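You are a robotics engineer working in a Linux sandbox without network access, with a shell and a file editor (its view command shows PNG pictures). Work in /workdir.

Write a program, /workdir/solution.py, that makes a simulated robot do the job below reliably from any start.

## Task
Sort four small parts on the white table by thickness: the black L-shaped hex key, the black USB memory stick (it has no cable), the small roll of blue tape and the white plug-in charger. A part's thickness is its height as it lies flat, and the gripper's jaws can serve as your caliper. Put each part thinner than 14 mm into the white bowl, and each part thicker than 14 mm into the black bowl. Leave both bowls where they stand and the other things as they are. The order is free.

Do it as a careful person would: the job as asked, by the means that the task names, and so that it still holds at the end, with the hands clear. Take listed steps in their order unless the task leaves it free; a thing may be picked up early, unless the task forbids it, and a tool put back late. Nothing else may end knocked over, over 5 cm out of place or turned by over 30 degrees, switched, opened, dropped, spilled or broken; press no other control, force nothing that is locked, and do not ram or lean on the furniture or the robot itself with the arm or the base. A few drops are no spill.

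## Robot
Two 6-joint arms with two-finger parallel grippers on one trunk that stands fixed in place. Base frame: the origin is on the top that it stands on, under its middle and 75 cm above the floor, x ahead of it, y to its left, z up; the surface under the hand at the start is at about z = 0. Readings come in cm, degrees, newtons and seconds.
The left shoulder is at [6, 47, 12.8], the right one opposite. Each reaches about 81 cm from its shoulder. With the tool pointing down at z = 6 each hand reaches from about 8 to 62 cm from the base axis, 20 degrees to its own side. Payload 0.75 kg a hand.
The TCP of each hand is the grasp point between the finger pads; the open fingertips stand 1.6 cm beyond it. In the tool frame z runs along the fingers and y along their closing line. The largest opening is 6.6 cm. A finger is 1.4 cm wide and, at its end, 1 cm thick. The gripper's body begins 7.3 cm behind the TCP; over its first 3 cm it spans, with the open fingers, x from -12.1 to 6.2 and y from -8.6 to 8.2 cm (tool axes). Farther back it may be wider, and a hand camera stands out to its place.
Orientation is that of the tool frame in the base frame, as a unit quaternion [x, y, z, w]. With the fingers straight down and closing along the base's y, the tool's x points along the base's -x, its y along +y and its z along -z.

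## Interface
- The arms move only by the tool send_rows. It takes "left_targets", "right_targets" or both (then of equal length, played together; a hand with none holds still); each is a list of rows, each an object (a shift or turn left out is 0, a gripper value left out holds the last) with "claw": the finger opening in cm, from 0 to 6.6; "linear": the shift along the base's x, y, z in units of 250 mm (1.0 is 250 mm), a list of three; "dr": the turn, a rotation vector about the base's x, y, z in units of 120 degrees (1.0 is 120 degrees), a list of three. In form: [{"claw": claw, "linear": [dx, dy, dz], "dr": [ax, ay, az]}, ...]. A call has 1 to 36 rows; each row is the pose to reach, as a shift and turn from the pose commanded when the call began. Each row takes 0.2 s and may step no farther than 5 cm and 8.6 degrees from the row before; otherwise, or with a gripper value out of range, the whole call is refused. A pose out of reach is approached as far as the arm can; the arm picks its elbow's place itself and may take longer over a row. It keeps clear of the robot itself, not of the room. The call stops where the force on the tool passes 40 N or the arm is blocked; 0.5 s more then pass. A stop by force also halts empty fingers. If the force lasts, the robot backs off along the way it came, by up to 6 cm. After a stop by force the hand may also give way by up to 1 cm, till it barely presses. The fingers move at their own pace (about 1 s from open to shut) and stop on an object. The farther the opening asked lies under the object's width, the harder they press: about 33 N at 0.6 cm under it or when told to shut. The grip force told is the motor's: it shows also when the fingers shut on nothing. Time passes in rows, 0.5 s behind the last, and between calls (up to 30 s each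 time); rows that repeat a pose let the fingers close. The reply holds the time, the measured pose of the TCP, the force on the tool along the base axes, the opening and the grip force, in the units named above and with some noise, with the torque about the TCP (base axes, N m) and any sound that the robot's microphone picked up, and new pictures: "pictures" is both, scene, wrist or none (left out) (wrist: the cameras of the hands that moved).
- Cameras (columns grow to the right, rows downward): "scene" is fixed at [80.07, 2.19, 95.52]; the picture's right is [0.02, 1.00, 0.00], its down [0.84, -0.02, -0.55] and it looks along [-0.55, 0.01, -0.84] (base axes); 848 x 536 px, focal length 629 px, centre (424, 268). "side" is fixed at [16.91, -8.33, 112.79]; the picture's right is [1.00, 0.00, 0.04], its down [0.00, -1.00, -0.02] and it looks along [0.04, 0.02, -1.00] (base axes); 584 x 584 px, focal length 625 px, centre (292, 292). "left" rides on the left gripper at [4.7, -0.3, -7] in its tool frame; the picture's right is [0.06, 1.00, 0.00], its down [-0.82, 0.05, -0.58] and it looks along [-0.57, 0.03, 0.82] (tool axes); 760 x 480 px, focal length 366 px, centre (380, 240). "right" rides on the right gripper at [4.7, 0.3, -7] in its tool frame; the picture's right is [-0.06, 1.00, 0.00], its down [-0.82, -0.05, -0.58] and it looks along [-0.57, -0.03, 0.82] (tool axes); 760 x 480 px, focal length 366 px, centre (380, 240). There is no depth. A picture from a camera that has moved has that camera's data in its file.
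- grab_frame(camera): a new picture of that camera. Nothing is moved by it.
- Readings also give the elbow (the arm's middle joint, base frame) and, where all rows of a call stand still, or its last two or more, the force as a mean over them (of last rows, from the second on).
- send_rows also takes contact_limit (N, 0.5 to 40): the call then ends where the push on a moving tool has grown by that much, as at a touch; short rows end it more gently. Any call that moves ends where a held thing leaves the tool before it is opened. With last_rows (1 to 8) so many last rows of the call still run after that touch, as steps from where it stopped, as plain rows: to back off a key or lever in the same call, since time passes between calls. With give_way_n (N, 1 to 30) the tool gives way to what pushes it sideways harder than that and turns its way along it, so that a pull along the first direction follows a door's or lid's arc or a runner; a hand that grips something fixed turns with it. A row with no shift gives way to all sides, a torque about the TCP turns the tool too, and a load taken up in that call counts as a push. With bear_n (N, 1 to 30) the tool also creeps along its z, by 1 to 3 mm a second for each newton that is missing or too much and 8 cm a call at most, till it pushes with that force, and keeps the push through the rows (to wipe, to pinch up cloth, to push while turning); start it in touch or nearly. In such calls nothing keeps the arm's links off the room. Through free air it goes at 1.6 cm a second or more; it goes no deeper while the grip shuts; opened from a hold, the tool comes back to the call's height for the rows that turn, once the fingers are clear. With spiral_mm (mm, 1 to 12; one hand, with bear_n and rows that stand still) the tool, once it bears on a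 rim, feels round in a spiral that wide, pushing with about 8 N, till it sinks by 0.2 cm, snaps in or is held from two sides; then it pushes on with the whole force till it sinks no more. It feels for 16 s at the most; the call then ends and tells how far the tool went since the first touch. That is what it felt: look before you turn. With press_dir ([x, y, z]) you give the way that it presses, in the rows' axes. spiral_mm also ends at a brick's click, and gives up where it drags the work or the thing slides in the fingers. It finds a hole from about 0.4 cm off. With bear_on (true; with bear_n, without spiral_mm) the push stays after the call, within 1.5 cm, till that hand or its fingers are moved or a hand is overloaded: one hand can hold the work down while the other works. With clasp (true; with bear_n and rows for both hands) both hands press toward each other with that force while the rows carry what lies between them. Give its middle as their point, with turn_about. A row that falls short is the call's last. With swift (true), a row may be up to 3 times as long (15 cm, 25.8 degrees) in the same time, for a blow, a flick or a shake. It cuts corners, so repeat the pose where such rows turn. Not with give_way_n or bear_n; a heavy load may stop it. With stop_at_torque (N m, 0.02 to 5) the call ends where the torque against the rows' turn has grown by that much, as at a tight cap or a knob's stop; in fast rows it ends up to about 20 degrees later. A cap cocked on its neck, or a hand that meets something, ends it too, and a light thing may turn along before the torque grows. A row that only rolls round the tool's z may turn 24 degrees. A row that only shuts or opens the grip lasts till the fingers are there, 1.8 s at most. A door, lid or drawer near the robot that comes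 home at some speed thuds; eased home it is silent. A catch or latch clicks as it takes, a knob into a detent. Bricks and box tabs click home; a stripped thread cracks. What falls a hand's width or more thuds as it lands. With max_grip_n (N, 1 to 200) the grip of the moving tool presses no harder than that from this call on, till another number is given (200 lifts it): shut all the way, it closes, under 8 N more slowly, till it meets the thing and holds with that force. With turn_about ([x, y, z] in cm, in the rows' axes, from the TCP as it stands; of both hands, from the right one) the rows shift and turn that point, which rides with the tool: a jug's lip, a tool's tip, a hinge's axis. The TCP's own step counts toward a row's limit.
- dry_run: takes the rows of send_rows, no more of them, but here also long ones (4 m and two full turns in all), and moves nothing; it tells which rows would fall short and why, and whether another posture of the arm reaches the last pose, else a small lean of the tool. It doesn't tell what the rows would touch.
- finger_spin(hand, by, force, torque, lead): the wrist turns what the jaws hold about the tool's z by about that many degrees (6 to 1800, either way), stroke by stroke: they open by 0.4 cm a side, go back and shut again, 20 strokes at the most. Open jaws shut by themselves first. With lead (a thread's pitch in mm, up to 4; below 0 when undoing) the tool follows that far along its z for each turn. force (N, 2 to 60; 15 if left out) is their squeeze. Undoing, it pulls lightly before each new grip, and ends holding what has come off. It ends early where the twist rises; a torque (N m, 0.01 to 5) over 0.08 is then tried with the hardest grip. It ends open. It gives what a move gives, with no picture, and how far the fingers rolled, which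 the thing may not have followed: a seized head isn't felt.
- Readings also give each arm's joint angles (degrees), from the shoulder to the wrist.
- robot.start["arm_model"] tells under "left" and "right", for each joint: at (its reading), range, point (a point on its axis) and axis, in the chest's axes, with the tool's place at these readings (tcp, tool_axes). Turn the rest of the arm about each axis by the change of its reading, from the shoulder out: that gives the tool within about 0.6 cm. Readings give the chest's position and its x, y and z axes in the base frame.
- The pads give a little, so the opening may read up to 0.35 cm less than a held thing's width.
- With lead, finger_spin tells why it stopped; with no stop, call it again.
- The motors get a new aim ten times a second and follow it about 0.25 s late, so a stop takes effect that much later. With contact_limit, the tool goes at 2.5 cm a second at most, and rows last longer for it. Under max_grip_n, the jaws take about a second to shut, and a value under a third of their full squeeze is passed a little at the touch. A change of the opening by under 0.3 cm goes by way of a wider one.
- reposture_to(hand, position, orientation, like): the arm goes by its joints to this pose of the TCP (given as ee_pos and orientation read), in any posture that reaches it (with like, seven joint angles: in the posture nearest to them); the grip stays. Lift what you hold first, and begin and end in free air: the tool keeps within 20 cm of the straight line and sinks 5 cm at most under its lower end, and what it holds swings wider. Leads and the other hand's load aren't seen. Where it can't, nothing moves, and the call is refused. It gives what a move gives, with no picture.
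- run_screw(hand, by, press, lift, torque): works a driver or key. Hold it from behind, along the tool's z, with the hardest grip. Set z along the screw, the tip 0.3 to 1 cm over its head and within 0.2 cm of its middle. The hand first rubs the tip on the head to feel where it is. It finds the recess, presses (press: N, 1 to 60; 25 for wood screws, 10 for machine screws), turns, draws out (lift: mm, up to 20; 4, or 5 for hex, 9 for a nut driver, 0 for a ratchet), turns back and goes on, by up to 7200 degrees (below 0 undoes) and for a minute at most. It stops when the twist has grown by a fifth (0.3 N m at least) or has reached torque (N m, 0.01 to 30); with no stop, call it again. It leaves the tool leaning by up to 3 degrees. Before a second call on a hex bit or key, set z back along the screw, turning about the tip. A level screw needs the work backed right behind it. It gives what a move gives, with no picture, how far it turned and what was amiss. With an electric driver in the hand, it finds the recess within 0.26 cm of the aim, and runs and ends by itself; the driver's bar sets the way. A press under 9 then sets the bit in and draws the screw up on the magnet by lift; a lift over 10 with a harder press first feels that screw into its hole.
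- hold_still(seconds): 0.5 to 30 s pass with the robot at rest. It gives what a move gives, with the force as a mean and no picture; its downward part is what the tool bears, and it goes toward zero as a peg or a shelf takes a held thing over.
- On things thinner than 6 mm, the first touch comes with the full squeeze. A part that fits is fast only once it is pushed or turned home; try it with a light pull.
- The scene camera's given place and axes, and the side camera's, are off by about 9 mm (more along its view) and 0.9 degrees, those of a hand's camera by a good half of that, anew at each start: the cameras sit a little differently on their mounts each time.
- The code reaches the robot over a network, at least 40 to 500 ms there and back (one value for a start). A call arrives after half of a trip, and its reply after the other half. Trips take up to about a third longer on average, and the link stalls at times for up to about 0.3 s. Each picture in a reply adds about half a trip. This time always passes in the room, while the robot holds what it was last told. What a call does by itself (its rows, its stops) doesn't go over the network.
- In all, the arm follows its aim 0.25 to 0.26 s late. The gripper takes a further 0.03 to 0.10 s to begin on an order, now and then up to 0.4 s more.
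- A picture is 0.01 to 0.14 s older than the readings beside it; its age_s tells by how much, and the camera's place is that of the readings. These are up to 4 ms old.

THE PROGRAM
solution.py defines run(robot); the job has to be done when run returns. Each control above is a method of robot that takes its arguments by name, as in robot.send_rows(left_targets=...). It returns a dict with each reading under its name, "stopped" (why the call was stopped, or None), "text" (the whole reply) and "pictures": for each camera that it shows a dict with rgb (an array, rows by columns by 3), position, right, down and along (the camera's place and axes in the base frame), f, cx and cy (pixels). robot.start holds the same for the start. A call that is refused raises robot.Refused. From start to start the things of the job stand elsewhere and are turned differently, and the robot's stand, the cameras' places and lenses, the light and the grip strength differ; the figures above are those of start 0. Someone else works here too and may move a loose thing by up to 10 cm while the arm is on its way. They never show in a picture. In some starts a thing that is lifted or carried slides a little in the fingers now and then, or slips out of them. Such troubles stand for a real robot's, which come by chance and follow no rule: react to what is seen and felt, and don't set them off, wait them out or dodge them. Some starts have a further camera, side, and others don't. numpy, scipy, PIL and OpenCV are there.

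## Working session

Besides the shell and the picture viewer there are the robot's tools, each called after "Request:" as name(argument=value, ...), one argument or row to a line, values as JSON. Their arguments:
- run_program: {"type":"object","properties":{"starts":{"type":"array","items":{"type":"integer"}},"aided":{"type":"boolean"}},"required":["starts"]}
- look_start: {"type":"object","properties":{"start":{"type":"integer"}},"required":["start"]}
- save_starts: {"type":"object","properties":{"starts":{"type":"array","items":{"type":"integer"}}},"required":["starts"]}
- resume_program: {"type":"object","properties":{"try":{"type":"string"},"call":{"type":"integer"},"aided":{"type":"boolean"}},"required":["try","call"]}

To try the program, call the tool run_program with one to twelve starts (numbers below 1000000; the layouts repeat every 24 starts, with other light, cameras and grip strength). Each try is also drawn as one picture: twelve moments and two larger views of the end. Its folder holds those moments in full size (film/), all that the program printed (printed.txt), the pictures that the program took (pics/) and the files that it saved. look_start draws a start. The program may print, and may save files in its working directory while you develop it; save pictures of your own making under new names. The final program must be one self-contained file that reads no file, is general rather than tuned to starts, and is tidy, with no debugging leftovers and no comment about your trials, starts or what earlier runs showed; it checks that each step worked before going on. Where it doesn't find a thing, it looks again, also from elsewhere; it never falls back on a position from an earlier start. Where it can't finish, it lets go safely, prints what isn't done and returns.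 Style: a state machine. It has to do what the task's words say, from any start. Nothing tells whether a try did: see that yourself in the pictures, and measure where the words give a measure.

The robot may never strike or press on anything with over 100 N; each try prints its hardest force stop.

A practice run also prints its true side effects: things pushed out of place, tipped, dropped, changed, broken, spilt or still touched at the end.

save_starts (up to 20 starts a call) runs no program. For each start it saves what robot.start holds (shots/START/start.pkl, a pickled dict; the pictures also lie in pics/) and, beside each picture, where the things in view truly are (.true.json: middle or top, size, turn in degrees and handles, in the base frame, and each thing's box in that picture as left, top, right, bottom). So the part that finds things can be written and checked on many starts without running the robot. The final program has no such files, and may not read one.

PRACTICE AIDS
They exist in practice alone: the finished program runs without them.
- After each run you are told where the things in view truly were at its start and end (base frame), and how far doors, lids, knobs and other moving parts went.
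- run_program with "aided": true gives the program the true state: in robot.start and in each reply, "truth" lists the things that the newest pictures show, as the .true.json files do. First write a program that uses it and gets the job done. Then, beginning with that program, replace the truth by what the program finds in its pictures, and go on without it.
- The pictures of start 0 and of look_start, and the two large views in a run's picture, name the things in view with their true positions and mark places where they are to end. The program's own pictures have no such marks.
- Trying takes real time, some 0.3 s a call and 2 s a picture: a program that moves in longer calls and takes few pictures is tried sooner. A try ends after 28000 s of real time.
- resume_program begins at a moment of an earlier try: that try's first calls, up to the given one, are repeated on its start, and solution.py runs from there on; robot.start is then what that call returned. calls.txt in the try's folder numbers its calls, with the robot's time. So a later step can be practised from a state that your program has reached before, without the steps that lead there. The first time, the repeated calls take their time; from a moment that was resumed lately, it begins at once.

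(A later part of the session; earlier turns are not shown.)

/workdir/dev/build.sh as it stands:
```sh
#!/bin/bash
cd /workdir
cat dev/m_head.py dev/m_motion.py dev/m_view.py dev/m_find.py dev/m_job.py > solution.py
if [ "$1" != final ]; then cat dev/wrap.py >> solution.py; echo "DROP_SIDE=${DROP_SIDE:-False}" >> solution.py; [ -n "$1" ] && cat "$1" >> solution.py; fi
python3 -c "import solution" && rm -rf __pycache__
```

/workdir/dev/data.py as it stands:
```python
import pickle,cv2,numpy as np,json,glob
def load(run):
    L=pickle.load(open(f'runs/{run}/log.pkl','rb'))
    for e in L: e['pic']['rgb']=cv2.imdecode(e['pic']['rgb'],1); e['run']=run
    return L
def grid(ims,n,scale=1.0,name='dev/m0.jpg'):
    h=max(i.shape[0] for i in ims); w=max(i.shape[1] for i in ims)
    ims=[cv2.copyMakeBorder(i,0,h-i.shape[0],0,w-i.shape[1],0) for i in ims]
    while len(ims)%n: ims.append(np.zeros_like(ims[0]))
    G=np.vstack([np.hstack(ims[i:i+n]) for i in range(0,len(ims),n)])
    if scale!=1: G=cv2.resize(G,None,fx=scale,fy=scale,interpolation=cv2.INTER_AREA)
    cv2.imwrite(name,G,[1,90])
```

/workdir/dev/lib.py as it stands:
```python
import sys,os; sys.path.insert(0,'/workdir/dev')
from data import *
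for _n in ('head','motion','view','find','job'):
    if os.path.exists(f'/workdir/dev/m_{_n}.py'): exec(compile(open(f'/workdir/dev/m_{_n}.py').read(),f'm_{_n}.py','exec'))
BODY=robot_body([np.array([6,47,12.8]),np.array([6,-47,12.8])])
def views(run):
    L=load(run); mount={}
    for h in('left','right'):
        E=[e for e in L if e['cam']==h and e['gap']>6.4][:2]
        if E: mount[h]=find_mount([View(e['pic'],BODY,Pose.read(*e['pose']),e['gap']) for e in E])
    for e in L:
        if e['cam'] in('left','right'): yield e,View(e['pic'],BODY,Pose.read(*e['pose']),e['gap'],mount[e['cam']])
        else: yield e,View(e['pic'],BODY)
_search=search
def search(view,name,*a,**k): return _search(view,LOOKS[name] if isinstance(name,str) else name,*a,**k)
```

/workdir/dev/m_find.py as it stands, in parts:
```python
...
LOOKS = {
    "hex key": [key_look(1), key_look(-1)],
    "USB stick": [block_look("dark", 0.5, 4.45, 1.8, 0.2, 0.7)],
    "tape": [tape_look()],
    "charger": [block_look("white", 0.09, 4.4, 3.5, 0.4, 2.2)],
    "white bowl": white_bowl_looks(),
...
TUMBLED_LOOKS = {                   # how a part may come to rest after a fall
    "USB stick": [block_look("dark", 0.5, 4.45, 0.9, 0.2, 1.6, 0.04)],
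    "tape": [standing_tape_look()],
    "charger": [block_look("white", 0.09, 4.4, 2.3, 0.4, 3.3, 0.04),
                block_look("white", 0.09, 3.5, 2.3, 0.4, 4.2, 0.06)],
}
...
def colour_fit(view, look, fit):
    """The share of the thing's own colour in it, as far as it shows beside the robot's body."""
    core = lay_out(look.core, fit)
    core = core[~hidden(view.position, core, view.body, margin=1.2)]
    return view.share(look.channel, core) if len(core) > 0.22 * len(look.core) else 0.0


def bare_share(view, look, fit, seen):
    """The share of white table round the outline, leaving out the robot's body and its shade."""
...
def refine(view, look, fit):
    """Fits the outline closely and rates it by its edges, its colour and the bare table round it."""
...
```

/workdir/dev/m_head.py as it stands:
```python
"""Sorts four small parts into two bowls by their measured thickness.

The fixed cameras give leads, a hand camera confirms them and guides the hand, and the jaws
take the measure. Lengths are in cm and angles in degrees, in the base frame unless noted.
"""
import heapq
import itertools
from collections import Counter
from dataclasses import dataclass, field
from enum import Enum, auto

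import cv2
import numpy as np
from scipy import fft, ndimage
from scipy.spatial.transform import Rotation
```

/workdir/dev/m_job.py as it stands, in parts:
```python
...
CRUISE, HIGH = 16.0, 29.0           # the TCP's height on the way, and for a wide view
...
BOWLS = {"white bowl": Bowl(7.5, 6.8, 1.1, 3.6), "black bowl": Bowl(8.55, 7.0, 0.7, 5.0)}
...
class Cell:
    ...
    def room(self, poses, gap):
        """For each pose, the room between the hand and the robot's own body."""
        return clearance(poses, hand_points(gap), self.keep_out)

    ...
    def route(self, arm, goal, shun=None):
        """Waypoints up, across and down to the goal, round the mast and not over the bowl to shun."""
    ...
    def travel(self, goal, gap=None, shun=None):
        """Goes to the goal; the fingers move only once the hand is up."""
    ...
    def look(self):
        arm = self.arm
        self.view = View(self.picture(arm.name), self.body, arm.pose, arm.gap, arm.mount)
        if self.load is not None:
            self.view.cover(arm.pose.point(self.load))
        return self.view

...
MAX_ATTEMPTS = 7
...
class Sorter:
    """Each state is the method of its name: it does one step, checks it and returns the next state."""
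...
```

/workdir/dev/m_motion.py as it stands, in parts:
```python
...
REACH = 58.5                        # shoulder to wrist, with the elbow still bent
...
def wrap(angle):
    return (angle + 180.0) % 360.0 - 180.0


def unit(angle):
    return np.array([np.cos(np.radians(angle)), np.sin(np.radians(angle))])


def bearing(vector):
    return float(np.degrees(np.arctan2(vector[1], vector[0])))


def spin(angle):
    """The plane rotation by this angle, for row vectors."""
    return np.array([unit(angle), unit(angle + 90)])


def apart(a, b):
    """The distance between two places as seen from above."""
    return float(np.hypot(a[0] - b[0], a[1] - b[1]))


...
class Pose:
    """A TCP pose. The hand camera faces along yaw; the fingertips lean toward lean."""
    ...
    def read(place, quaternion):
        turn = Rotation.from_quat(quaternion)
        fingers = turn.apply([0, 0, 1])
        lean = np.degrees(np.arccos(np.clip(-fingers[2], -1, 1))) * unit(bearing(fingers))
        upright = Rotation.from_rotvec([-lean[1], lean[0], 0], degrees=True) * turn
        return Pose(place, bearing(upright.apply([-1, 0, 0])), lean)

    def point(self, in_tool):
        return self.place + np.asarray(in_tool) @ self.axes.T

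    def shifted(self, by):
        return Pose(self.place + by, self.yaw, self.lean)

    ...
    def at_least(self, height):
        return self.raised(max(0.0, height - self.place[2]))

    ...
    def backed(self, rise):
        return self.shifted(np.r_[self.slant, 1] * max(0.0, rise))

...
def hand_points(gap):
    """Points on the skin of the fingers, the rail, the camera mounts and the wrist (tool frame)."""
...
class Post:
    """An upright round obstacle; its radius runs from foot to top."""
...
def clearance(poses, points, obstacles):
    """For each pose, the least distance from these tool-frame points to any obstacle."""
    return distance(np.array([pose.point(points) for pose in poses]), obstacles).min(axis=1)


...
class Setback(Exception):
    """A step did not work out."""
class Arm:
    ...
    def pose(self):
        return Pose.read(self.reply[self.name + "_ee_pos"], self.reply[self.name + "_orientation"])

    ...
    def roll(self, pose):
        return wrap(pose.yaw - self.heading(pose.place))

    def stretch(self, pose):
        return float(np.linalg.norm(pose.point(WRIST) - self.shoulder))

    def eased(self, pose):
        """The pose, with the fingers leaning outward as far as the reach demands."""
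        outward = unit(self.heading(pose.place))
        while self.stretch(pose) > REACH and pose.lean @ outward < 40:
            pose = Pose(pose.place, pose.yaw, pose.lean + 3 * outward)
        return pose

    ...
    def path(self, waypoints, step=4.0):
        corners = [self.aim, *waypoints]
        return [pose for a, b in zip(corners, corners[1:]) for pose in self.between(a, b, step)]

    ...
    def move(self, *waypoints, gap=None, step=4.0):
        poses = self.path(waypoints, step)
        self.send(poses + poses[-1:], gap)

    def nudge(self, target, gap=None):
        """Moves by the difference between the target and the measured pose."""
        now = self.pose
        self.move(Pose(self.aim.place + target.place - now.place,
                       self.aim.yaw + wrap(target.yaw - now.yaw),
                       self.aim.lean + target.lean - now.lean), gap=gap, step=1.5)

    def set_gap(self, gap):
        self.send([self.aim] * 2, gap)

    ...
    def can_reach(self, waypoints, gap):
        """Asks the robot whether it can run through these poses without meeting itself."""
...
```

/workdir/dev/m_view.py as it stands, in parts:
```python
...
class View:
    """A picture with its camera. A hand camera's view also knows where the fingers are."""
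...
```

```bash
cd /workdir; dev/build.sh; cat dev/x_drop.py; echo ------; cat dev/x_tight.py; echo -----; cat dev/res.py; ls runs | tail -3; du -sh runs
```

```text
# drop harness: lets parts fall from the carrying height, to see how they land and how the program recovers
import random as _rd
_seize=Sorter.seize
def _seize2(self):
    r=_seize(self)
    n=self.__dict__.setdefault('drops',Counter()); n[self.part]+=1
    if n[self.part]<=DROPS.get(self.part,0):
        a=self.arm; rnd=_rd.Random(int(1000*a.pose.place[0])+n[self.part])
        p=a.eased(a.aim.at_least(rnd.uniform(8,16)))
        tip=rnd.uniform(0,TIP)*unit(rnd.uniform(0,360))
        q=a.eased(Pose(p.place+np.r_[3*unit(bearing(np.array([22,-5])-p.place[:2])),0],p.yaw,p.lean+tip))
        try:
            a.move(p); a.move(q); a.set_gap(a.gap+2.0); a.move(p)
        except Setback as e: print('harness',e)
        raise Setback('dropped by the harness')
    return r
Sorter.seize=_seize2
DROPS={'charger':2,'tape':2,'USB stick':2,'hex key':1}; TIP=40; MAX_ATTEMPTS=6
------

# tight harness: each part is first dragged up to the mast or an arm's base, then sorted as usual
import random as _rd
_find=Sorter.find
def _find2(self):
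    global DRAG_COST
    n=self.__dict__.setdefault('placed',set()); cell=self.cell
    if self.part not in n:
        n.add(self.part)
        cell.find(self.part,self.bowl); real=self.sighting
        rnd=_rd.Random(int(1000*real.place[0]))
        posts=[(np.zeros(2),4.9)]+[(a.shoulder[:2],10.0) for a in cell.arms]
        c,r=min(posts,key=lambda p:apart(p[0],real.place)-p[1])
        for d in np.arange(rnd.uniform(0.5,2.5)+(r>5)*.7,6,0.7):
            target=c+(r+d)*unit(bearing(real.place-c))
            cell.known[self.part]=Sighting(real.look,target,real.yaw); DRAG_COST=-30
            try: g=cell.plan_grasp(self.part,self.bowl,[])
            except Setback: g=None
            cell.known[self.part]=real; DRAG_COST=7
            if g and g.drags: break
        if g is None or clearance([g.pose(real,real.look.height)],hand_points(2.3),cell.bowl_obstacles(real.place))[0]<1.5 or not cell.in_reach(g.arm,g.pose(real,real.look.height),g.gap):
            print('harness skips',self.part); return _find(self)
        try:
            self.grasp=g
            cell.travel(*cell.vantage(self.over_part(7.0),g.gap)); cell.follow(self.part,3.0)
            self.arm.move(self.arm.eased(self.over_part(6.5)),self.over_part(HOVER),gap=g.gap,step=1.2); cell.follow(self.part,1.5)
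            self.arm.set_gap(0); self.arm.touch(self.over_part(0))
            self.arm.wipe(target-self.sighting.place)
        except Setback as e: print('harness',str(e)[:60])
        back=3*unit(bearing(target-c))
        try: self.arm.move(self.arm.aim.raised(3),self.arm.eased(self.arm.aim.shifted([*back,0]).at_least(CRUISE)),step=1.5)
        except Setback as e: print('harness',str(e)[:60])
        cell.known[self.part]=Sighting(real.look,target+5*unit(bearing(target-c)),real.yaw)
        print('harness put',self.part,'at',np.round(target,1),'d %.1f'%d,'angle %.0f'%wrap(real.yaw-bearing(target-c)))
    return _find(self)
Sorter.find=_find2
MAX_ATTEMPTS=4
_places=Cell.places_to_search
Cell.places_to_search=lambda self,name: itertools.islice(_places(self,name),7 if name in self.known else 0)
-----
import sys,glob,re,pickle,numpy as np
for d in sorted(glob.glob('runs/%s_start*'%sys.argv[1]),key=lambda s:int(s.split('start')[1])):
    L=[l.strip() for l in open(d+'/printed.txt')]
    th=[re.search(r'(\d+) mm thick',l).group(1) for l in L if 'mm thick' in l]
    rest=[l.replace('; the commanded pose is now the measured one','').replace('a move ended early: ','').replace('(the readings are from after the stop)','')[:110] for l in L if 'mm thick' not in l and l!='all four parts are sorted']
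    print(d[5:],'/'.join(th),'OK' if 'all four parts are sorted' in L else 'FAIL',' | '.join(rest))
024_start117
024_start118
024_start119
1.3G	runs
```

Request:
run_program(
  starts=[118,120,121,122],
  aided=true,
)

```text
start 118: the program ran to its end; ended at 273 s after 218 calls; force stops 0; side effects: none; picture: runs/025_start118/film.png
truly, at the start (base frame, cm): usb stick middle [8.8, -20.9, 0.5], turned 41.0 degrees; cereal bowl middle [35.0, -20.1, 3.4], turned 178.0 degrees; usb charger middle [19.5, 3.8, 1.2], turned -90.0 degrees; takeout bowl middle [42.5, 1.0, 3.5], turned 17.0 degrees; insulating tape middle [12.4, -4.9, 1.0], turned -134.0 degrees; hex key middle [15.9, -36.1, 0.3], turned 86.0 degrees; raisin bagel middle [41.0, 39.3, 1.9]; potato middle [29.9, 50.9, 2.6], turned 70.0 degrees; marker pen middle [28.0, -43.0, 0.9], turned 0.0 degrees; onion middle [49.0, -25.0, 3.9], turned 10.0 degrees; dinner plate middle [56.0, -45.0, 1.3], turned 0.0 degrees; chilli middle [40.9, 27.8, 0.9], turned 0.0 degrees; wide usb plug middle [24.6, 63.8, 0.3], turned -140.0 degrees; paper cup middle [63.0, -23.0, 5.6], turned 0.0 degrees; banana middle [44.5, 19.2, 1.6]; long usb cable middle [53.8, 72.0, 0.2]
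truly, at the end (base frame, cm): usb stick middle [35.4, -20.0, 1.3], turned 41.0 degrees; cereal bowl middle [35.0, -20.1, 3.4], turned 178.0 degrees; usb charger middle [36.6, -1.0, 1.6], turned -55.0 degrees; takeout bowl middle [36.4, -1.3, 3.5], turned 17.0 degrees; insulating tape middle [34.9, -3.8, 2.8], turned -138.0 degrees; hex key middle [35.5, -20.7, 2.8], turned 67.0 degrees; potato middle [29.9, 50.9, 2.6], turned 70.0 degrees; marker pen middle [28.0, -43.0, 0.9], turned 0.0 degrees; raisin bagel middle [41.0, 39.3, 1.9]; wide usb plug middle [24.6, 63.8, 0.3], turned -140.0 degrees; chilli middle [40.9, 27.8, 0.9], turned 0.0 degrees; dinner plate middle [56.0, -45.0, 1.3], turned 0.0 degrees; onion middle [49.0, -25.0, 3.9], turned 10.0 degrees; banana middle [44.5, 19.2, 1.6]; long usb cable middle [53.8, 72.0, 0.2]
charger: 24 mm thick, for the black bowl
tape: 18 mm thick, for the black bowl
USB stick: 8 mm thick, for the white bowl
hex key: 5 mm thick, for the white bowl
all four parts are sorted
cpu 29 pics 31

start 120: the program ran to its end; ended at 259 s after 233 calls; force stops 0; side effects: none; picture: runs/025_start120/film.png
truly, at the start (base frame, cm): usb stick middle [12.7, -24.9, 0.5], turned -52.0 degrees; cereal bowl middle [32.3, -24.8, 3.4], turned -9.0 degrees; usb charger middle [22.4, -5.9, 1.2], turned -150.0 degrees; takeout bowl middle [46.2, -4.1, 3.5], turned 100.0 degrees; insulating tape middle [5.9, -12.7, 1.0], turned -40.0 degrees; hex key middle [17.6, -36.8, 0.3], turned -45.0 degrees; potato middle [29.9, 45.9, 2.6], turned 70.0 degrees; raisin bagel middle [41.0, 34.3, 1.9]; marker pen middle [25.7, -48.0, 0.9], turned 0.0 degrees; onion middle [46.7, -30.0, 3.9], turned 10.0 degrees; wide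 usb plug middle [24.6, 58.8, 0.3], turned -140.0 degrees; dinner plate middle [53.7, -50.0, 1.3], turned 0.0 degrees; chilli middle [40.9, 22.8, 0.9], turned 0.0 degrees; long usb cable middle [53.8, 67.0, 0.2]; paper cup middle [60.7, -28.0, 5.6], turned 0.0 degrees; cross screwdriver middle [31.0, 76.0, 1.5], turned 8.0 degrees
truly, at the end (base frame, cm): usb stick middle [31.9, -24.8, 1.3], turned -137.0 degrees; cereal bowl middle [32.3, -24.8, 3.4], turned -9.0 degrees; usb charger middle [45.9, -4.6, 1.6], turned -128.0 degrees; takeout bowl middle [46.2, -4.1, 3.5], turned 100.0 degrees; insulating tape middle [46.4, -4.1, 3.8], turned -56.0 degrees; hex key middle [32.9, -23.6, 2.7], turned -44.0 degrees; potato middle [29.9, 45.9, 2.6], turned 70.0 degrees; marker pen middle [25.7, -48.0, 0.9], turned 0.0 degrees; wide usb plug middle [24.6, 58.8, 0.3], turned -140.0 degrees; raisin bagel middle [41.0, 34.3, 1.9]; onion middle [46.7, -30.0, 3.9], turned 10.0 degrees; dinner plate middle [53.7, -50.0, 1.3], turned 0.0 degrees; chilli middle [40.9, 22.8, 0.9], turned 0.0 degrees; cross screwdriver middle [31.0, 76.0, 1.5], turned 8.0 degrees; long usb cable middle [53.8, 67.0, 0.2]; paper cup middle [60.7, -28.0, 5.6], turned 0.0 degrees
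charger: 24 mm thick, for the black bowl
tape: 19 mm thick, for the black bowl
USB stick: 9 mm thick, for the white bowl
hex key: 4 mm thick, for the white bowl
all four parts are sorted
cpu 29 pics 36

start 121: the program ran to its end; ended at 280 s after 239 calls; force stops 0; side effects: none; picture: runs/025_start121/film.png
truly, at the start (base frame, cm): usb stick middle [27.0, -16.5, 0.5], turned 18.0 degrees; cereal bowl middle [43.2, -17.1, 3.4], turned -176.0 degrees; usb charger middle [27.0, 15.6, 1.2], turned -70.0 degrees; takeout bowl middle [42.4, 7.6, 3.5], turned 83.0 degrees; insulating tape middle [18.9, 2.3, 1.0], turned 136.0 degrees; hex key middle [23.3, -27.9, 0.3], turned 55.0 degrees; marker pen middle [36.0, -38.0, 0.9], turned 0.0 degrees; onion middle [57.0, -20.0, 3.9], turned 10.0 degrees; banana middle [44.5, 24.2, 1.6]; chilli middle [40.9, 32.8, 0.9], turned 0.0 degrees; paper cup middle [71.0, -18.0, 5.6], turned 0.0 degrees; dinner plate middle [64.0, -40.0, 1.3], turned 0.0 degrees
truly, at the end (base frame, cm): usb stick middle [43.2, -16.5, 1.3], turned 44.0 degrees; cereal bowl middle [43.2, -17.1, 3.4], turned -176.0 degrees; usb charger middle [42.8, 7.6, 1.6], turned -52.0 degrees; takeout bowl middle [42.4, 7.6, 3.5], turned 83.0 degrees; insulating tape middle [42.7, 8.2, 3.8], turned 157.0 degrees; hex key middle [43.4, -18.6, 3.4], turned 35.0 degrees; potato middle [29.9, 55.9, 2.6], turned 70.0 degrees; raisin bagel middle [41.0, 44.3, 1.9]; marker pen middle [36.0, -38.0, 0.9], turned 0.0 degrees; chilli middle [40.9, 32.8, 0.9], turned 0.0 degrees; banana middle [44.5, 24.2, 1.6]; dinner plate middle [64.0, -40.0, 1.3], turned 0.0 degrees
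approach: the charger is no longer in sight
charger: 24 mm thick, for the black bowl
tape: 19 mm thick, for the black bowl
USB stick: 9 mm thick, for the white bowl
hex key: 5 mm thick, for the white bowl
all four parts are sorted
cpu 28 pics 36

start 122: the program ran to its end; ended at 266 s after 218 calls; force stops 0; side effects: none; picture: runs/025_start122/film.png
truly, at the start (base frame, cm): usb stick middle [11.8, -1.9, 0.5], turned 73.0 degrees; cereal bowl middle [24.9, -14.2, 3.4], turned 73.0 degrees; usb charger middle [13.5, 18.6, 1.2], turned -159.0 degrees; takeout bowl middle [40.2, 8.3, 3.5], turned -3.0 degrees; insulating tape middle [10.5, 7.3, 1.0], turned -120.0 degrees; hex key middle [10.5, -19.4, 0.3], turned -91.0 degrees; onion middle [49.2, -20.0, 3.9], turned 10.0 degrees; banana middle [44.5, 24.2, 1.6]; chilli middle [40.9, 32.8, 0.9], turned 0.0 degrees; paper cup middle [63.2, -18.0, 5.6], turned 0.0 degrees; marker pen middle [28.2, -38.0, 0.9], turned 0.0 degrees; raisin bagel middle [41.0, 44.3, 1.9]; dinner plate middle [56.2, -40.0, 1.3], turned 0.0 degrees
truly, at the end (base frame, cm): usb stick middle [24.2, -13.9, 1.3], turned 66.0 degrees; cereal bowl middle [24.9, -14.2, 3.4], turned 73.0 degrees; usb charger middle [40.9, 7.4, 1.6], turned -48.0 degrees; takeout bowl middle [40.2, 8.3, 3.5], turned -3.0 degrees; insulating tape middle [40.7, 9.0, 3.8], turned -78.0 degrees; hex key middle [25.9, -14.5, 2.6], turned -119.0 degrees; potato middle [29.9, 55.9, 2.6], turned 70.0 degrees; raisin bagel middle [41.0, 44.3, 1.9]; marker pen middle [28.2, -38.0, 0.9], turned 0.0 degrees; chilli middle [40.9, 32.8, 0.9], turned 0.0 degrees; wide usb plug middle [24.6, 68.8, 0.3], turned -140.0 degrees; banana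 middle [44.5, 24.2, 1.6]; dinner plate middle [56.2, -40.0, 1.3], turned 0.0 degrees; onion middle [49.2, -20.0, 3.9], turned 10.0 degrees
charger: 24 mm thick, for the black bowl
tape: 19 mm thick, for the black bowl
USB stick: 9 mm thick, for the white bowl
hex key: 5 mm thick, for the white bowl
all four parts are sorted
cpu 25 pics 31
```

```bash
cd /workdir; cat > dev/x_rim.py <<'EOF'

# rim harness: each part is first laid under the rim of its bowl, then sorted as usual
import random as _rd
_seize=Sorter.seize
def _seize2(self):
    r=_seize(self)
    n=self.__dict__.setdefault('drops',Counter()); n[self.part]+=1
    if n[self.part]==1 and self.part in RIM:
        a=self.arm; cell=self.cell; rnd=_rd.Random(int(1000*a.pose.place[0]))
        name=self.bowl; c=cell.known[name].place
        for _ in range(60):
            ang=rnd.uniform(0,360); rad=rnd.uniform(*RIM[self.part])+(BOWLS[name].rim-7.5)
            spot=c+rad*unit(ang)
            if min(apart(spot,s.place)-s.look.radius for k,s in cell.known.items() if k not in (name,self.part))<6: continue
            if abs(wrap(ang-bearing(np.array([10,-10])-c)))>110: continue
            yaw=ang+180 if rnd.random()<.7 else ang
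            p=Pose(np.zeros(3),yaw,-33*unit(ang))
            L=p.point(cell.load); mid=(L.min(0)+L.max(0))/2
            p=p.shifted(np.r_[spot-mid[:2],0.9-L[:,2].min()])
            pts=np.r_[hand_points(a.gap+1.5),cell.load]
            ps=[p.backed(h) for h in (0,2,4,7,10)]
            real=[Post(b.centre,b.foot-1,b.top,b.height) for b in cell.bowls]
            if clearance(ps,pts,real).min()<0.9 or cell.room(ps,a.gap+1.5).min()<3 or abs(a.roll(p))>140 or a.stretch(p)>REACH: continue
            if a.can_reach(cell.route(a,ps[-1])+[p],a.gap): break
        else:
            print('harness skips',self.part); return r
        try:
            cell.travel(ps[-1]); a.move(ps[1],step=1.5); a.nudge(p); a.set_gap(a.gap+1.2); a.move(ps[-1],step=1.5); a.move(a.eased(ps[-1].at_least(CRUISE)))
        except Setback as e: print('harness',e)
        print('harness put',self.part,'at',np.round(spot,1),'r %.1f'%rad)
        raise Setback('dropped by the harness')
    return r
Sorter.seize=_seize2
RIM={'charger':(8,9.5),'tape':(8.5,10.5),'USB stick':(6,8),'hex key':(6,8.5)}; MAX_ATTEMPTS=6
EOF
dev/build.sh dev/x_rim.py
```

```text
(no output)
```

Request:
run_program(
  starts=[120,121,122,118],
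  aided=true,
)

```text
start 120: the program ran to its end; ended at 377 s after 312 calls; force stops 0; side effects: none; picture: runs/026_start120/film.png
truly, at the start (base frame, cm): usb stick middle [12.7, -24.9, 0.5], turned -52.0 degrees; cereal bowl middle [32.3, -24.8, 3.4], turned -9.0 degrees; usb charger middle [22.4, -5.9, 1.2], turned -150.0 degrees; takeout bowl middle [46.2, -4.1, 3.5], turned 100.0 degrees; insulating tape middle [5.9, -12.7, 1.0], turned -40.0 degrees; hex key middle [17.6, -36.8, 0.3], turned -45.0 degrees; potato middle [29.9, 45.9, 2.6], turned 70.0 degrees; raisin bagel middle [41.0, 34.3, 1.9]; marker pen middle [25.7, -48.0, 0.9], turned 0.0 degrees; onion middle [46.7, -30.0, 3.9], turned 10.0 degrees; wide usb plug middle [24.6, 58.8, 0.3], turned -140.0 degrees; dinner plate middle [53.7, -50.0, 1.3], turned 0.0 degrees; chilli middle [40.9, 22.8, 0.9], turned 0.0 degrees; long usb cable middle [53.8, 67.0, 0.2]; paper cup middle [60.7, -28.0, 5.6], turned 0.0 degrees; cross screwdriver middle [31.0, 76.0, 1.5], turned 8.0 degrees
truly, at the end (base frame, cm): usb stick middle [31.8, -24.7, 1.3], turned -136.0 degrees; cereal bowl middle [32.3, -24.8, 3.4], turned -9.0 degrees; usb charger middle [45.0, -4.8, 1.6], turned -55.0 degrees; takeout bowl middle [46.2, -3.7, 3.5], turned 102.0 degrees; insulating tape middle [47.7, -1.6, 2.7], turned -63.0 degrees; hex key middle [32.8, -23.4, 2.8], turned -39.0 degrees; potato middle [29.9, 45.9, 2.6], turned 70.0 degrees; marker pen middle [25.7, -48.0, 0.9], turned 0.0 degrees; wide usb plug middle [24.6, 58.8, 0.3], turned -140.0 degrees; raisin bagel middle [41.0, 34.3, 1.9]; onion middle [46.7, -30.0, 3.9], turned 10.0 degrees; dinner plate middle [53.7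, -50.0, 1.3], turned 0.0 degrees; chilli middle [40.9, 22.8, 0.9], turned 0.0 degrees; long usb cable middle [53.8, 67.0, 0.2]; paper cup middle [60.7, -28.2, 5.6], turned 3.0 degrees
charger: 23 mm thick, for the black bowl
harness put charger at [36.7  0.8] r 10.3
seize: dropped by the harness
the charger does not show in the black bowl
tape: 19 mm thick, for the black bowl
harness put tape at [ 49.6 -13.8] r 11.4
seize: dropped by the harness
USB stick: 9 mm thick, for the white bowl
harness skips USB stick
hex key: 4 mm thick, for the white bowl
harness skips hex key
all four parts are sorted
cpu 35 pics 40

start 121: the program ran to its end; ended at 442 s after 363 calls; force stops 0; side effects: none; picture: runs/026_start121/film.png
truly, at the start (base frame, cm): usb stick middle [27.0, -16.5, 0.5], turned 18.0 degrees; cereal bowl middle [43.2, -17.1, 3.4], turned -176.0 degrees; usb charger middle [27.0, 15.6, 1.2], turned -70.0 degrees; takeout bowl middle [42.4, 7.6, 3.5], turned 83.0 degrees; insulating tape middle [18.9, 2.3, 1.0], turned 136.0 degrees; hex key middle [23.3, -27.9, 0.3], turned 55.0 degrees; marker pen middle [36.0, -38.0, 0.9], turned 0.0 degrees; onion middle [57.0, -20.0, 3.9], turned 10.0 degrees; banana middle [44.5, 24.2, 1.6]; chilli middle [40.9, 32.8, 0.9], turned 0.0 degrees; paper cup middle [71.0, -18.0, 5.6], turned 0.0 degrees; dinner plate middle [64.0, -40.0, 1.3], turned 0.0 degrees
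truly, at the end (base frame, cm): usb stick middle [43.5, -16.7, 1.3], turned 38.0 degrees; cereal bowl middle [43.2, -17.1, 3.4], turned -176.0 degrees; usb charger middle [43.8, 7.6, 1.6], turned -51.0 degrees; takeout bowl middle [43.4, 7.9, 3.5], turned 88.0 degrees; insulating tape middle [42.7, 8.8, 3.8], turned 167.0 degrees; hex key middle [43.7, -19.3, 3.2], turned 32.0 degrees; potato middle [29.9, 55.9, 2.6], turned 70.0 degrees; marker pen middle [36.0, -38.0, 0.9], turned 0.0 degrees; raisin bagel middle [41.0, 44.3, 1.9]; chilli middle [40.9, 32.8, 0.9], turned 0.0 degrees; banana middle [44.5, 24.2, 1.6]; dinner plate middle [64.0, -40.0, 1.3], turned 0.0 degrees
charger: 24 mm thick, for the black bowl
harness put charger at [32.5  6.5] r 10.3
seize: dropped by the harness
the charger does not show in the black bowl
tape: 19 mm thick, for the black bowl
harness put tape at [32.4 12. ] r 11.5
seize: dropped by the harness
USB stick: 9 mm thick, for the white bowl
harness skips USB stick
hex key: 5 mm thick, for the white bowl
harness skips hex key
all four parts are sorted
cpu 42 pics 55

start 122: the program ran to its end; ended at 472 s after 378 calls; force stops 0; side effects: none; picture: runs/026_start122/film.png
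truly, at the start (base frame, cm): usb stick middle [11.8, -1.9, 0.5], turned 73.0 degrees; cereal bowl middle [24.9, -14.2, 3.4], turned 73.0 degrees; usb charger middle [13.5, 18.6, 1.2], turned -159.0 degrees; takeout bowl middle [40.2, 8.3, 3.5], turned -3.0 degrees; insulating tape middle [10.5, 7.3, 1.0], turned -120.0 degrees; hex key middle [10.5, -19.4, 0.3], turned -91.0 degrees; onion middle [49.2, -20.0, 3.9], turned 10.0 degrees; banana middle [44.5, 24.2, 1.6]; chilli middle [40.9, 32.8, 0.9], turned 0.0 degrees; paper cup middle [63.2, -18.0, 5.6], turned 0.0 degrees; marker pen middle [28.2, -38.0, 0.9], turned 0.0 degrees; raisin bagel middle [41.0, 44.3, 1.9]; dinner plate middle [56.2, -40.0, 1.3], turned 0.0 degrees
truly, at the end (base frame, cm): usb stick middle [24.3, -13.7, 1.3], turned 59.0 degrees; cereal bowl middle [24.9, -14.2, 3.4], turned 73.0 degrees; usb charger middle [35.3, 15.6, 1.2], turned -67.0 degrees; takeout bowl middle [40.9, 7.2, 3.5], turned -3.0 degrees; insulating tape middle [40.9, 8.0, 1.4], turned -64.0 degrees; hex key middle [26.4, -14.2, 2.8], turned -110.0 degrees; potato middle [29.9, 55.9, 2.6], turned 70.0 degrees; raisin bagel middle [41.0, 44.3, 1.9]; marker pen middle [28.2, -38.0, 0.9], turned 0.0 degrees; chilli middle [40.9, 32.8, 0.9], turned 0.0 degrees; wide usb plug middle [24.6, 68.8, 0.3], turned -140.0 degrees; banana middle [44.5, 24.2, 1.6]; dinner plate middle [56.2, -40.0, 1.3], turned 0.0 degrees; onion middle [49.2, -20.0, 3.9], turned 10.0 degrees
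charger: 24 mm thick, for the black bowl
harness put charger at [34.8 16.7] r 10.4
seize: dropped by the harness
the charger does not show in the black bowl
seize: the jaws stopped at 0 mm on the charger
drag: the fingertips met nothing
tape: 19 mm thick, for the black bowl
harness put tape at [30.3  2.3] r 11.4
seize: dropped by the harness
USB stick: 9 mm thick, for the white bowl
harness skips USB stick
hex key: 5 mm thick, for the white bowl
harness skips hex key
drag: the fingertips met nothing
drag: the fingertips met nothing
drag: the fingertips met nothing
not done: charger
cpu 50 pics 52

start 118: the program ran to its end; ended at 420 s after 319 calls; force stops 0; side effects: none; picture: runs/026_start118/film.png
truly, at the start (base frame, cm): usb stick middle [8.8, -20.9, 0.5], turned 41.0 degrees; cereal bowl middle [35.0, -20.1, 3.4], turned 178.0 degrees; usb charger middle [19.5, 3.8, 1.2], turned -90.0 degrees; takeout bowl middle [42.5, 1.0, 3.5], turned 17.0 degrees; insulating tape middle [12.4, -4.9, 1.0], turned -134.0 degrees; hex key middle [15.9, -36.1, 0.3], turned 86.0 degrees; raisin bagel middle [41.0, 39.3, 1.9]; potato middle [29.9, 50.9, 2.6], turned 70.0 degrees; marker pen middle [28.0, -43.0, 0.9], turned 0.0 degrees; onion middle [49.0, -25.0, 3.9], turned 10.0 degrees; dinner plate middle [56.0, -45.0, 1.3], turned 0.0 degrees; chilli middle [40.9, 27.8, 0.9], turned 0.0 degrees; wide usb plug middle [24.6, 63.8, 0.3], turned -140.0 degrees; paper cup middle [63.0, -23.0, 5.6], turned 0.0 degrees; banana middle [44.5, 19.2, 1.6]; long usb cable middle [53.8, 72.0, 0.2]
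truly, at the end (base frame, cm): usb stick middle [35.0, -20.5, 1.3], turned 39.0 degrees; cereal bowl middle [35.0, -20.1, 3.4], turned 178.0 degrees; usb charger middle [42.5, -0.5, 1.6], turned -130.0 degrees; takeout bowl middle [42.6, 0.9, 3.5], turned 17.0 degrees; insulating tape middle [43.3, 0.7, 3.8], turned -146.0 degrees; hex key middle [33.9, -19.1, 2.9], turned 39.0 degrees; potato middle [29.9, 50.9, 2.6], turned 70.0 degrees; marker pen middle [28.0, -43.0, 0.9], turned 0.0 degrees; raisin bagel middle [41.0, 39.3, 1.9]; wide usb plug middle [24.6, 63.8, 0.3], turned -140.0 degrees; chilli middle [40.9, 27.8, 0.9], turned 0.0 degrees; dinner plate middle [56.0, -45.0, 1.3], turned 0.0 degrees; onion middle [49.0, -25.0, 3.9], turned 10.0 degrees; banana middle [44.5, 19.2, 1.6]; long usb cable middle [53.8, 72.0, 0.2]
charger: 23 mm thick, for the black bowl
harness put charger at [32.4 -2.5] r 10.5
seize: dropped by the harness
the charger does not show in the black bowl
tape: 18 mm thick, for the black bowl
harness put tape at [31.6  2.6] r 11.4
seize: dropped by the harness
USB stick: 8 mm thick, for the white bowl
harness skips USB stick
hex key: 5 mm thick, for the white bowl
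harness skips hex key
all four parts are sorted
cpu 36 pics 46
```

```bash
cd /workdir; grep -v '^      #' runs/026_start122/trace.txt | head -90; cat dev/show.py
```

```text
SURVEY None #0 t0
    p3 fixed hex key: [L0 1.00 s1.00 e[-0.1, -0.5]] [L1 0.54 s1.00 e[4.3, -5.1]]
    p3 fixed hex key: [L0 1.00 s1.00 e[0.3, -0.1]] [L1 0.88 s1.00 e[4.7, 59.0]]
    p3 fixed USB stick: [L0 1.00 s1.00 e[-0.1, -0.6]] [L0 0.77 s1.00 e[0.2, 0.4]]
    p3 fixed USB stick: [L0 0.99 s1.00 e[0.5, -0.0]] [L0 0.00 s1.00 e[23.3, 12.4]]
    p3 fixed tape: [L0 1.00 s1.00 e[-0.0, -0.6]] [L0 0.12 s0.92 e[-3.0, -4.6]]
    p3 fixed tape: [L0 1.00 s1.00 e[0.5, -0.0]]
    p3 fixed charger: [L0 0.83 s1.00 e[-0.0, -0.7]] [L0 0.26 s1.00 e[25.8, -61.9]]
    p3 fixed charger: [L0 1.00 s1.00 e[0.7, -0.1]] [L0 0.68 s1.00 e[-17.8, -57.9]]
    p3 fixed white bowl: [L0 0.80 s1.00 e[0.1, -0.3]] [L1 0.75 s0.56 e[26.1, -25.2]]
    p3 fixed white bowl: [L1 0.97 s1.00 e[0.4, -0.2]] [L0 0.83 s1.00 e[0.4, -0.2]]
    p3 fixed black bowl: [L0 0.95 s1.00 e[-0.1, -0.6]] [L0 0.74 s1.00 e[-1.2, -2.9]]
    p3 fixed black bowl: [L0 1.00 s1.00 e[0.3, -0.2]] [L0 0.91 s0.51 e[-44.4, -54.9]]
    p4 wrist white bowl: [L1 1.00 s0.71 e[-0.7, -1.1]] [L0 0.96 s0.71 e[-0.6, -1.1]]
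    p5 wrist black bowl: [L0 1.00 s0.73 e[0.0, -0.5]] [L0 0.23 s0.75 e[3.3, -1.1]]
CHOOSE None #14 t28
FIND charger #14 t28
    p6 wrist charger: [L0 1.00 s1.00 e[-0.2, -0.5]] [L0 0.50 s1.00 e[-2.9, -6.0]]
APPROACH charger #17 t31
    p7 track white: [1.00 s1.00 d[0.1, 0.1]]
    p8 track white: [1.00 s1.00 d[0.0, -0.0]]
    grasp left pt[0.0, 0.0] roll-86 tilt(0, 0) gap5.8 cost0.7
FEEL_TOP charger #22 t38
    p9 track white: [1.00 s1.00 d[-0.1, 0.2]]
STRADDLE charger #36 t54
SEIZE charger #51 t69
  SETBACK dropped by the harness
RECOVER charger #62 t89
CONFIRM charger #65 t94
    p10 wrist black bowl: [L0 0.99 s0.77 e[-0.0, -0.5]]
    p10 inbowl white 0.0
CHOOSE charger #68 t96
FIND charger #68 t96
    p11 wrist charger: [L2 0.92 s1.00 e[-1.4, 1.3]] [L0 0.57 s1.00 e[2.4, 16.7]]
APPROACH charger #71 t99
    p12 track blackB: [0.90 s0.46 d[0.4, 0.1]]
    p12 track white: [0.88 s1.00 d[-0.3, -0.6]]
    p12 wrist charger: [L2 0.87 s1.00 e[-1.7, 0.7]] [L1 0.68 s1.00 e[-0.1, 0.1]]
    p13 track blackB: [0.28 s0.10 d[-0.3, -0.1]]
    p13 track white: [0.91 s1.00 d[0.1, 0.1]]
    p13 wrist charger: [L2 0.91 s1.00 e[-1.6, 0.8]] [L1 0.75 s1.00 e[-0.9, 0.5]]
    grasp left pt[0.0, 0.0] roll70 tilt(0, -18) gap3.8 cost3.9
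STRADDLE charger #76 t107
SEIZE charger #91 t123
  SETBACK the jaws stopped at 0 mm on the charger
RECOVER charger #92 t125
CHOOSE charger #93 t127
FIND charger #93 t127
    p14 wrist charger: [L2 0.87 s1.00 e[-0.7, 0.2]] [L1 0.55 s1.00 e[-0.1, 0.3]]
APPROACH charger #96 t131
    p15 track blackB: [0.90 s0.92 d[0.1, -0.7]]
    p15 track white: [0.94 s1.00 d[0.0, 0.1]]
    p16 track blackB: [0.89 s0.33 d[-0.1, -0.2]]
    p16 track white: [0.90 s0.97 d[-0.2, 0.2]]
    p16 wrist charger: [L1 0.91 s0.84 e[-0.1, 0.5]] [L2 0.90 s0.91 e[-0.8, 0.7]]
    grasp left pt[0.0, 0.0] roll8 tilt(0, 0) gap2.3 cost0.1
DRAG charger #101 t137
  SETBACK the fingertips met nothing
RECOVER charger #113 t151
CHOOSE charger #114 t153
FIND tape #114 t153
    p17 wrist tape: [L0 1.00 s1.00 e[-0.3, -0.6]]
APPROACH tape #117 t156
    p18 track blue: [1.00 s1.00 d[0.0, 0.0]]
    p19 track blue: [1.00 s0.83 d[0.1, 0.0]]
    grasp left pt[2.4, 0.0] roll-9 tilt(0, 0) gap3.6 cost0.1
FEEL_TOP tape #123 t162
    p20 track blue: [1.00 s0.82 d[-0.1, 0.3]]
STRADDLE tape #139 t179
SEIZE tape #155 t195
  SETBACK dropped by the harness
RECOVER tape #166 t215
CHOOSE tape #169 t219
FIND tape #169 t219
    p21 wrist tape: [L0 1.00 s0.57 e[-0.2, -0.6]] [L1 0.16 s0.94 e[-2.6, -1.0]]
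    p22 wrist tape: [L0 1.00 s1.00 e[-0.1, -0.5]] [L1 0.33 s1.00 e[-0.1, -0.3]]
APPROACH tape #175 t226
    p23 track blackB: [0.89 s0.85 d[-0.6, -0.1]]
    p23 track blue: [1.00 s0.97 d[0.0, 0.0]]
    p24 track blackB: [0.93 s0.42 d[0.5, -0.2]]
    p24 track blue: [1.00 s0.82 d[0.0, 0.2]]
    grasp left pt[-0.4, 2.4] roll71 tilt(12, 0) gap3.6 cost2.3
STRADDLE tape #180 t234
SEIZE tape #196 t250
CARRY tape #199 t256
    p25 wrist black bowl: [L0 1.00 s0.31 e[-0.1, -0.2]]
RELEASE tape #203 t261
CONFIRM tape #209 t270
    p26 wrist black bowl: [L0 1.00 s0.71 e[-0.1, -0.5]] [L0 0.23 s0.62 e[0.4, -8.9]]
    p26 inbowl blue 21.8
from lib import *
L=load(sys.argv[1]); ims=[]
for i in map(int,sys.argv[2].split(',')):
    e=L[i]; im=e['pic']['rgb'][...,::-1].copy()
    if e['cam'] in('left','right'):
        v=View(e['pic'],BODY,Pose.read(*e['pose']),e['gap'],e['mount'])
        for n,o,sc in e['found']:
            P=v.project(o)
            for q in P: cv2.circle(im,tuple(np.round(np.clip(q,-99,999)).astype(int).tolist()),2,(0,0,255),-1)
    cv2.putText(im,'%d %s %s '%(i,e['tag'],e['part'])+' '.join('%.2f'%f[2] for f in e['found']),(5,22),0,.8,(0,200,0),2); ims.append(im)
n=min(3,len(ims)); grid(ims,n,{1:1,2:.8,3:.6}[n])
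```

```bash
cd /workdir; cat dev/lib.py | head -40; OMP_NUM_THREADS=1 python3 dev/show.py 026_start122 11,12,13,14,15,16
```

```text
import sys,os; sys.path.insert(0,'/workdir/dev')
from data import *
for _n in ('head','motion','view','find','job'):
    if os.path.exists(f'/workdir/dev/m_{_n}.py'): exec(compile(open(f'/workdir/dev/m_{_n}.py').read(),f'm_{_n}.py','exec'))
BODY=robot_body([np.array([6,47,12.8]),np.array([6,-47,12.8])])
def views(run):
    L=load(run); mount={}
    for h in('left','right'):
        E=[e for e in L if e['cam']==h and e['gap']>6.4][:2]
        if E: mount[h]=find_mount([View(e['pic'],BODY,Pose.read(*e['pose']),e['gap']) for e in E])
    for e in L:
        if e['cam'] in('left','right'): yield e,View(e['pic'],BODY,Pose.read(*e['pose']),e['gap'],mount[e['cam']])
        else: yield e,View(e['pic'],BODY)
_search=search
def search(view,name,*a,**k): return _search(view,LOOKS[name] if isinstance(name,str) else name,*a,**k)
```

View /workdir/dev/m0.jpg

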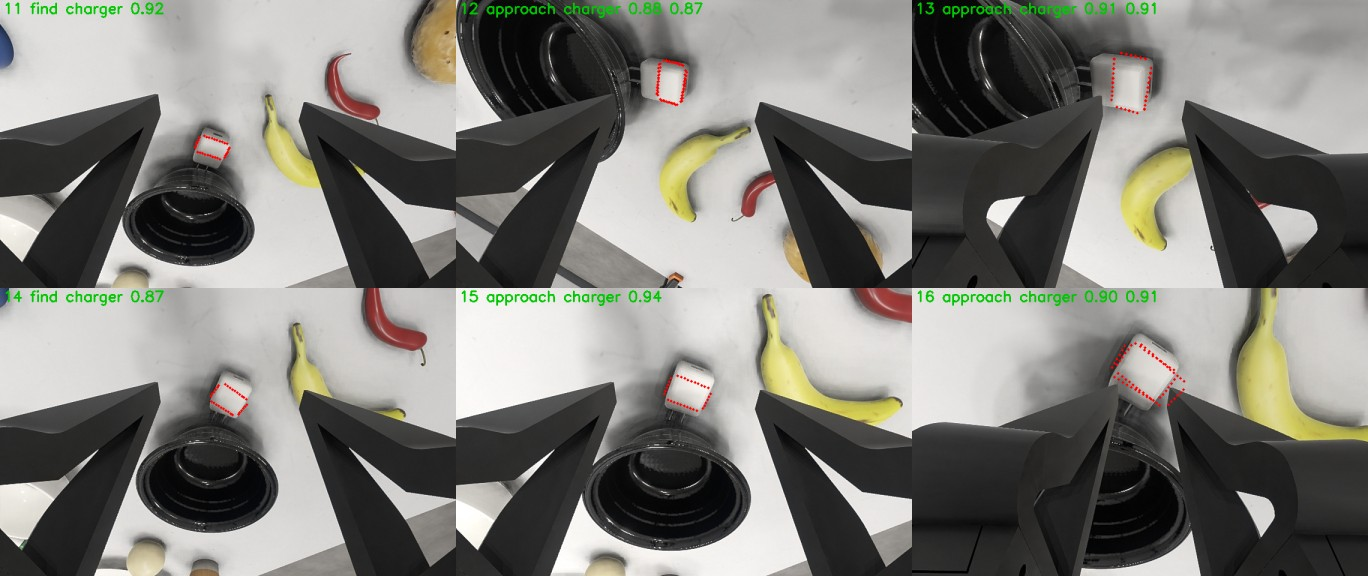

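```bash
cd /workdir; cat > /tmp/t1.py <<'EOF'
import sys; sys.path.insert(0,'dev')
from lib import *
import lib
L=load('026_start122')
for i in (11,12,13,14,15,16):
    e=L[i]; v=View(e['pic'],BODY,Pose.read(*e['pose']),e['gap'],e['mount'])
    t=e['truth']['usb charger']; tp=np.array(t['centre'][:2])+np.array([-.75,0])@spin(t['yaw'])
    for k,look in enumerate(LOOKS['charger']+TUMBLED_LOOKS['charger']):
        f=[s for s in lib._search(v,[look],tp,(4,4))]
        if k==0: f+= [refine(v,look,np.r_[tp+[-.1,-.5],t['yaw'],1])]
        for s in f[:1]+f[-1:]*(k==0):
            fit=np.r_[s.place,s.yaw,1]
            print(i,k,'%.2f'%s.score,np.round(s.place-tp,1),'%.0f'%wrap(s.yaw-t['yaw']),'col %.2f'%colour_fit(v,look,fit),'bare %.2f'%bare_share(v,look,fit,np.ones(len(look.upper),bool)))
EOF
OMP_NUM_THREADS=1 python3 /tmp/t1.py
```

```text
11 0 0.24 [-0.  -0.5] 179 col 0.64 bare 0.44
11 0 0.24 [-0.  -0.5] -1 col 0.63 bare 0.44
11 1 0.34 [1.3 4.1] 161 col 1.00 bare 0.84
11 2 0.92 [-1.4  1.3] 91 col 1.00 bare 0.97
12 0 0.34 [ 0.1 -0.4] 180 col 1.00 bare 0.50
12 0 0.34 [ 0.1 -0.4] 0 col 1.00 bare 0.49
12 1 0.77 [-0.1  0. ] 179 col 1.00 bare 0.71
12 2 0.90 [-1.6  0.6] 90 col 1.00 bare 0.86
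13 0 0.58 [-0.7  1.3] 177 col 0.93 bare 0.82
13 0 0.44 [ 0.  -0.3] 1 col 0.76 bare 0.56
13 1 0.75 [-0.9  0.5] 86 col 1.00 bare 0.89
13 2 0.91 [-1.6  0.8] 83 col 1.00 bare 0.88
14 0 0.42 [-0.  -0.4] -180 col 1.00 bare 0.55
14 0 0.42 [-0.  -0.4] 0 col 1.00 bare 0.55
14 1 0.64 [-0.   0.3] 180 col 1.00 bare 0.79
14 2 0.88 [-0.7  0.1] 80 col 1.00 bare 0.92
15 0 0.40 [3.4 2.8] -177 col 1.00 bare 0.84
15 0 0.34 [-0.  -0.3] 0 col 0.87 bare 0.50
15 1 0.58 [0.1 0.4] -178 col 0.99 bare 0.76
15 2 0.94 [-0.7  0.3] 88 col 1.00 bare 0.96
16 0 0.49 [-3.3  3.1] 100 col 1.00 bare 0.86
16 0 0.32 [-0.1 -0. ] 0 col 0.83 bare 0.51
16 1 0.89 [-0.1  0.5] 82 col 1.00 bare 0.84
16 2 0.90 [-0.7  0.7] 60 col 1.00 bare 0.88
```

```bash
cd /workdir; cat dev/data.py; echo ----; cat dev/ev_wrist.py; echo ----; cat dev/ev_t.py; echo ----; cat dev/ev_fixed.py; ls runs | sed 's/_start.*//' | uniq -c; ls runs/*/log.pkl | wc -l
```

```text
import pickle,cv2,numpy as np,json,glob
def load(run):
    L=pickle.load(open(f'runs/{run}/log.pkl','rb'))
    for e in L: e['pic']['rgb']=cv2.imdecode(e['pic']['rgb'],1); e['run']=run
    return L
def grid(ims,n,scale=1.0,name='dev/m0.jpg'):
    h=max(i.shape[0] for i in ims); w=max(i.shape[1] for i in ims)
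    ims=[cv2.copyMakeBorder(i,0,h-i.shape[0],0,w-i.shape[1],0) for i in ims]
    while len(ims)%n: ims.append(np.zeros_like(ims[0]))
    G=np.vstack([np.hstack(ims[i:i+n]) for i in range(0,len(ims),n)])
    if scale!=1: G=cv2.resize(G,None,fx=scale,fy=scale,interpolation=cv2.INTER_AREA)
    cv2.imwrite(name,G,[1,90])
----
from lib import *
from ev_fixed import N,tpos
import time
R={v:k for k,v in N.items()}
t0=time.time(); ims=[]
for run in sys.argv[1].split(','):
    out=[]
    for e,v in views(run):
        if e['cam'] not in('left','right') or e['tag']=='park': continue
        nm,tag=e['tag'].rsplit(' ',1); n=R[nm]
        if len(sys.argv)>2 and n not in sys.argv[2].split(','): continue
        p=tpos(n,e['truth'][nm])
        S=search(v,n,p,(14,14))
        good=[x for x in S if np.linalg.norm(x.place-p)<3.5]; bad=[x for x in S if np.linalg.norm(x.place-p)>=3.5]
        out.append('%s%s %.2f/%.2f %s'%(n[:3],tag,good[0].score if good else 0,bad[0].score if bad else 0,(good[0].look.channel[0],round(good[0].seen,2)) if good else ''))
        if not good or good[0].score<.75:
            im=e['pic']['rgb'][...,::-1].copy()
            for x in S[:1]:
                for q in v.project(level(x.point(x.look.upper[:,:2]),x.look.height)): cv2.circle(im,tuple(np.round(q).astype(int).tolist()),2,(0,0,255),-1)
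            cv2.putText(im,run+' '+out[-1],(5,20),0,.7,(0,255,0),2); ims.append(im)
    print(run,' | '.join(out))
print(time.time()-t0)
if ims: grid(ims[:16],4,.5)
----
from lib import *
from ev_fixed import N,tpos
# all wrist views in which a part is within 10 cm of the line of sight: best fit with all looks
for a in sys.argv[1:]:
    run,name=a.split(':'); looks=LOOKS[name]+TUMBLED_LOOKS.get(name,[]); out=[]
    for e in load(run):
        t=e['truth'][N[name]]
        if e['cam'] in('left','right'):
            P=Pose.read(*e['pose'])
            if apart(P.place,t['centre'])>12 or e['load'] is not None or e['part']!=name: continue
            v=View(e['pic'],BODY,P,e['gap'],e['mount']); f=search(v,looks,np.array(t['centre'][:2]),(12,12))
        elif e['part']==name: v=View(e['pic'],BODY); f=search(v,looks,*TABLE)
        else: continue
        out.append('%d%s z%.1f h%.0f '%(e['i'],e['cam'][:2],t['centre'][2],v.position[2])+' '.join('[L%d %.2f s%.2f e%.1f]'%([l is x.look for l in looks].index(True),x.score,x.seen,apart(x.place,t['centre'])) for x in f[:2]))
    print(a,*out[:22],sep='\n  ')
----
from lib import *
import time
N={'hex key':'hex key','USB stick':'usb stick','tape':'insulating tape','charger':'usb charger','white bowl':'cereal bowl','black bowl':'takeout bowl'}
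def tpos(n,t):
    c=np.array(t['centre'][:2]); off={'hex key':[0,-1.5],'USB stick':[-.65,0],'charger':[-.75,0]}.get(n,[0,0])
    return c+np.array(off)@spin(t['yaw'])
if __name__=='__main__':
  res={n:[] for n in N}; t0=time.time()
  kinds=sys.argv[3].split(',') if len(sys.argv)>3 else list(N)
  for s in range(int(sys.argv[1]),int(sys.argv[2])):
    st=pickle.load(open(f'shots/{s}/start.pkl','rb'))
    T={t['name']:t for c in('scene','side') for t in json.load(open(f'shots/{s}/pics/000_{c}.true.json'))['things']}
    for c in('scene','side'):
        v=View(st['pictures'][c],BODY)
        for n in kinds:
            S=search(v,n,(29,-2),(35,48))
            p=tpos(n,T[N[n]]); good=[x for x in S if np.linalg.norm(x.place-p)<5]; bad=[x for x in S if np.linalg.norm(x.place-p)>=5]
            res[n].append((s,c,good[0].score if good else 0,bad[0].score if bad else 0,np.linalg.norm(good[0].place-p) if good else 0,bad[0].place.round() if bad else None))
  print(time.time()-t0)
  for n in kinds:
    r=res[n]; g=np.array([x[2] for x in r]); b=np.array([x[3] for x in r]); e=np.array([x[4] for x in r])
    print(n,'true',np.percentile(g,[0,10,25,50]).round(2),'false',np.percentile(b,[50,75,90,100]).round(2),'err',np.percentile(e,[50,90,100]).round(1))
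    print('   ',[(x[0],x[1],round(x[2],2),round(x[3],2),x[5].tolist() if x[5] is not None else None) for x in r if x[2]<x[3]+.05 or x[2]<.6])
      1 003
      1 004
      4 005
      2 006
      2 007
      1 008
      4 009
      1 010
      1 011
      1 012
      6 013
      1 014
      8 015
      4 016
      1 017
      3 018
      4 019
      1 020
      1 021
      4 022
     12 023
     12 024
      4 025
      4 026
68
```

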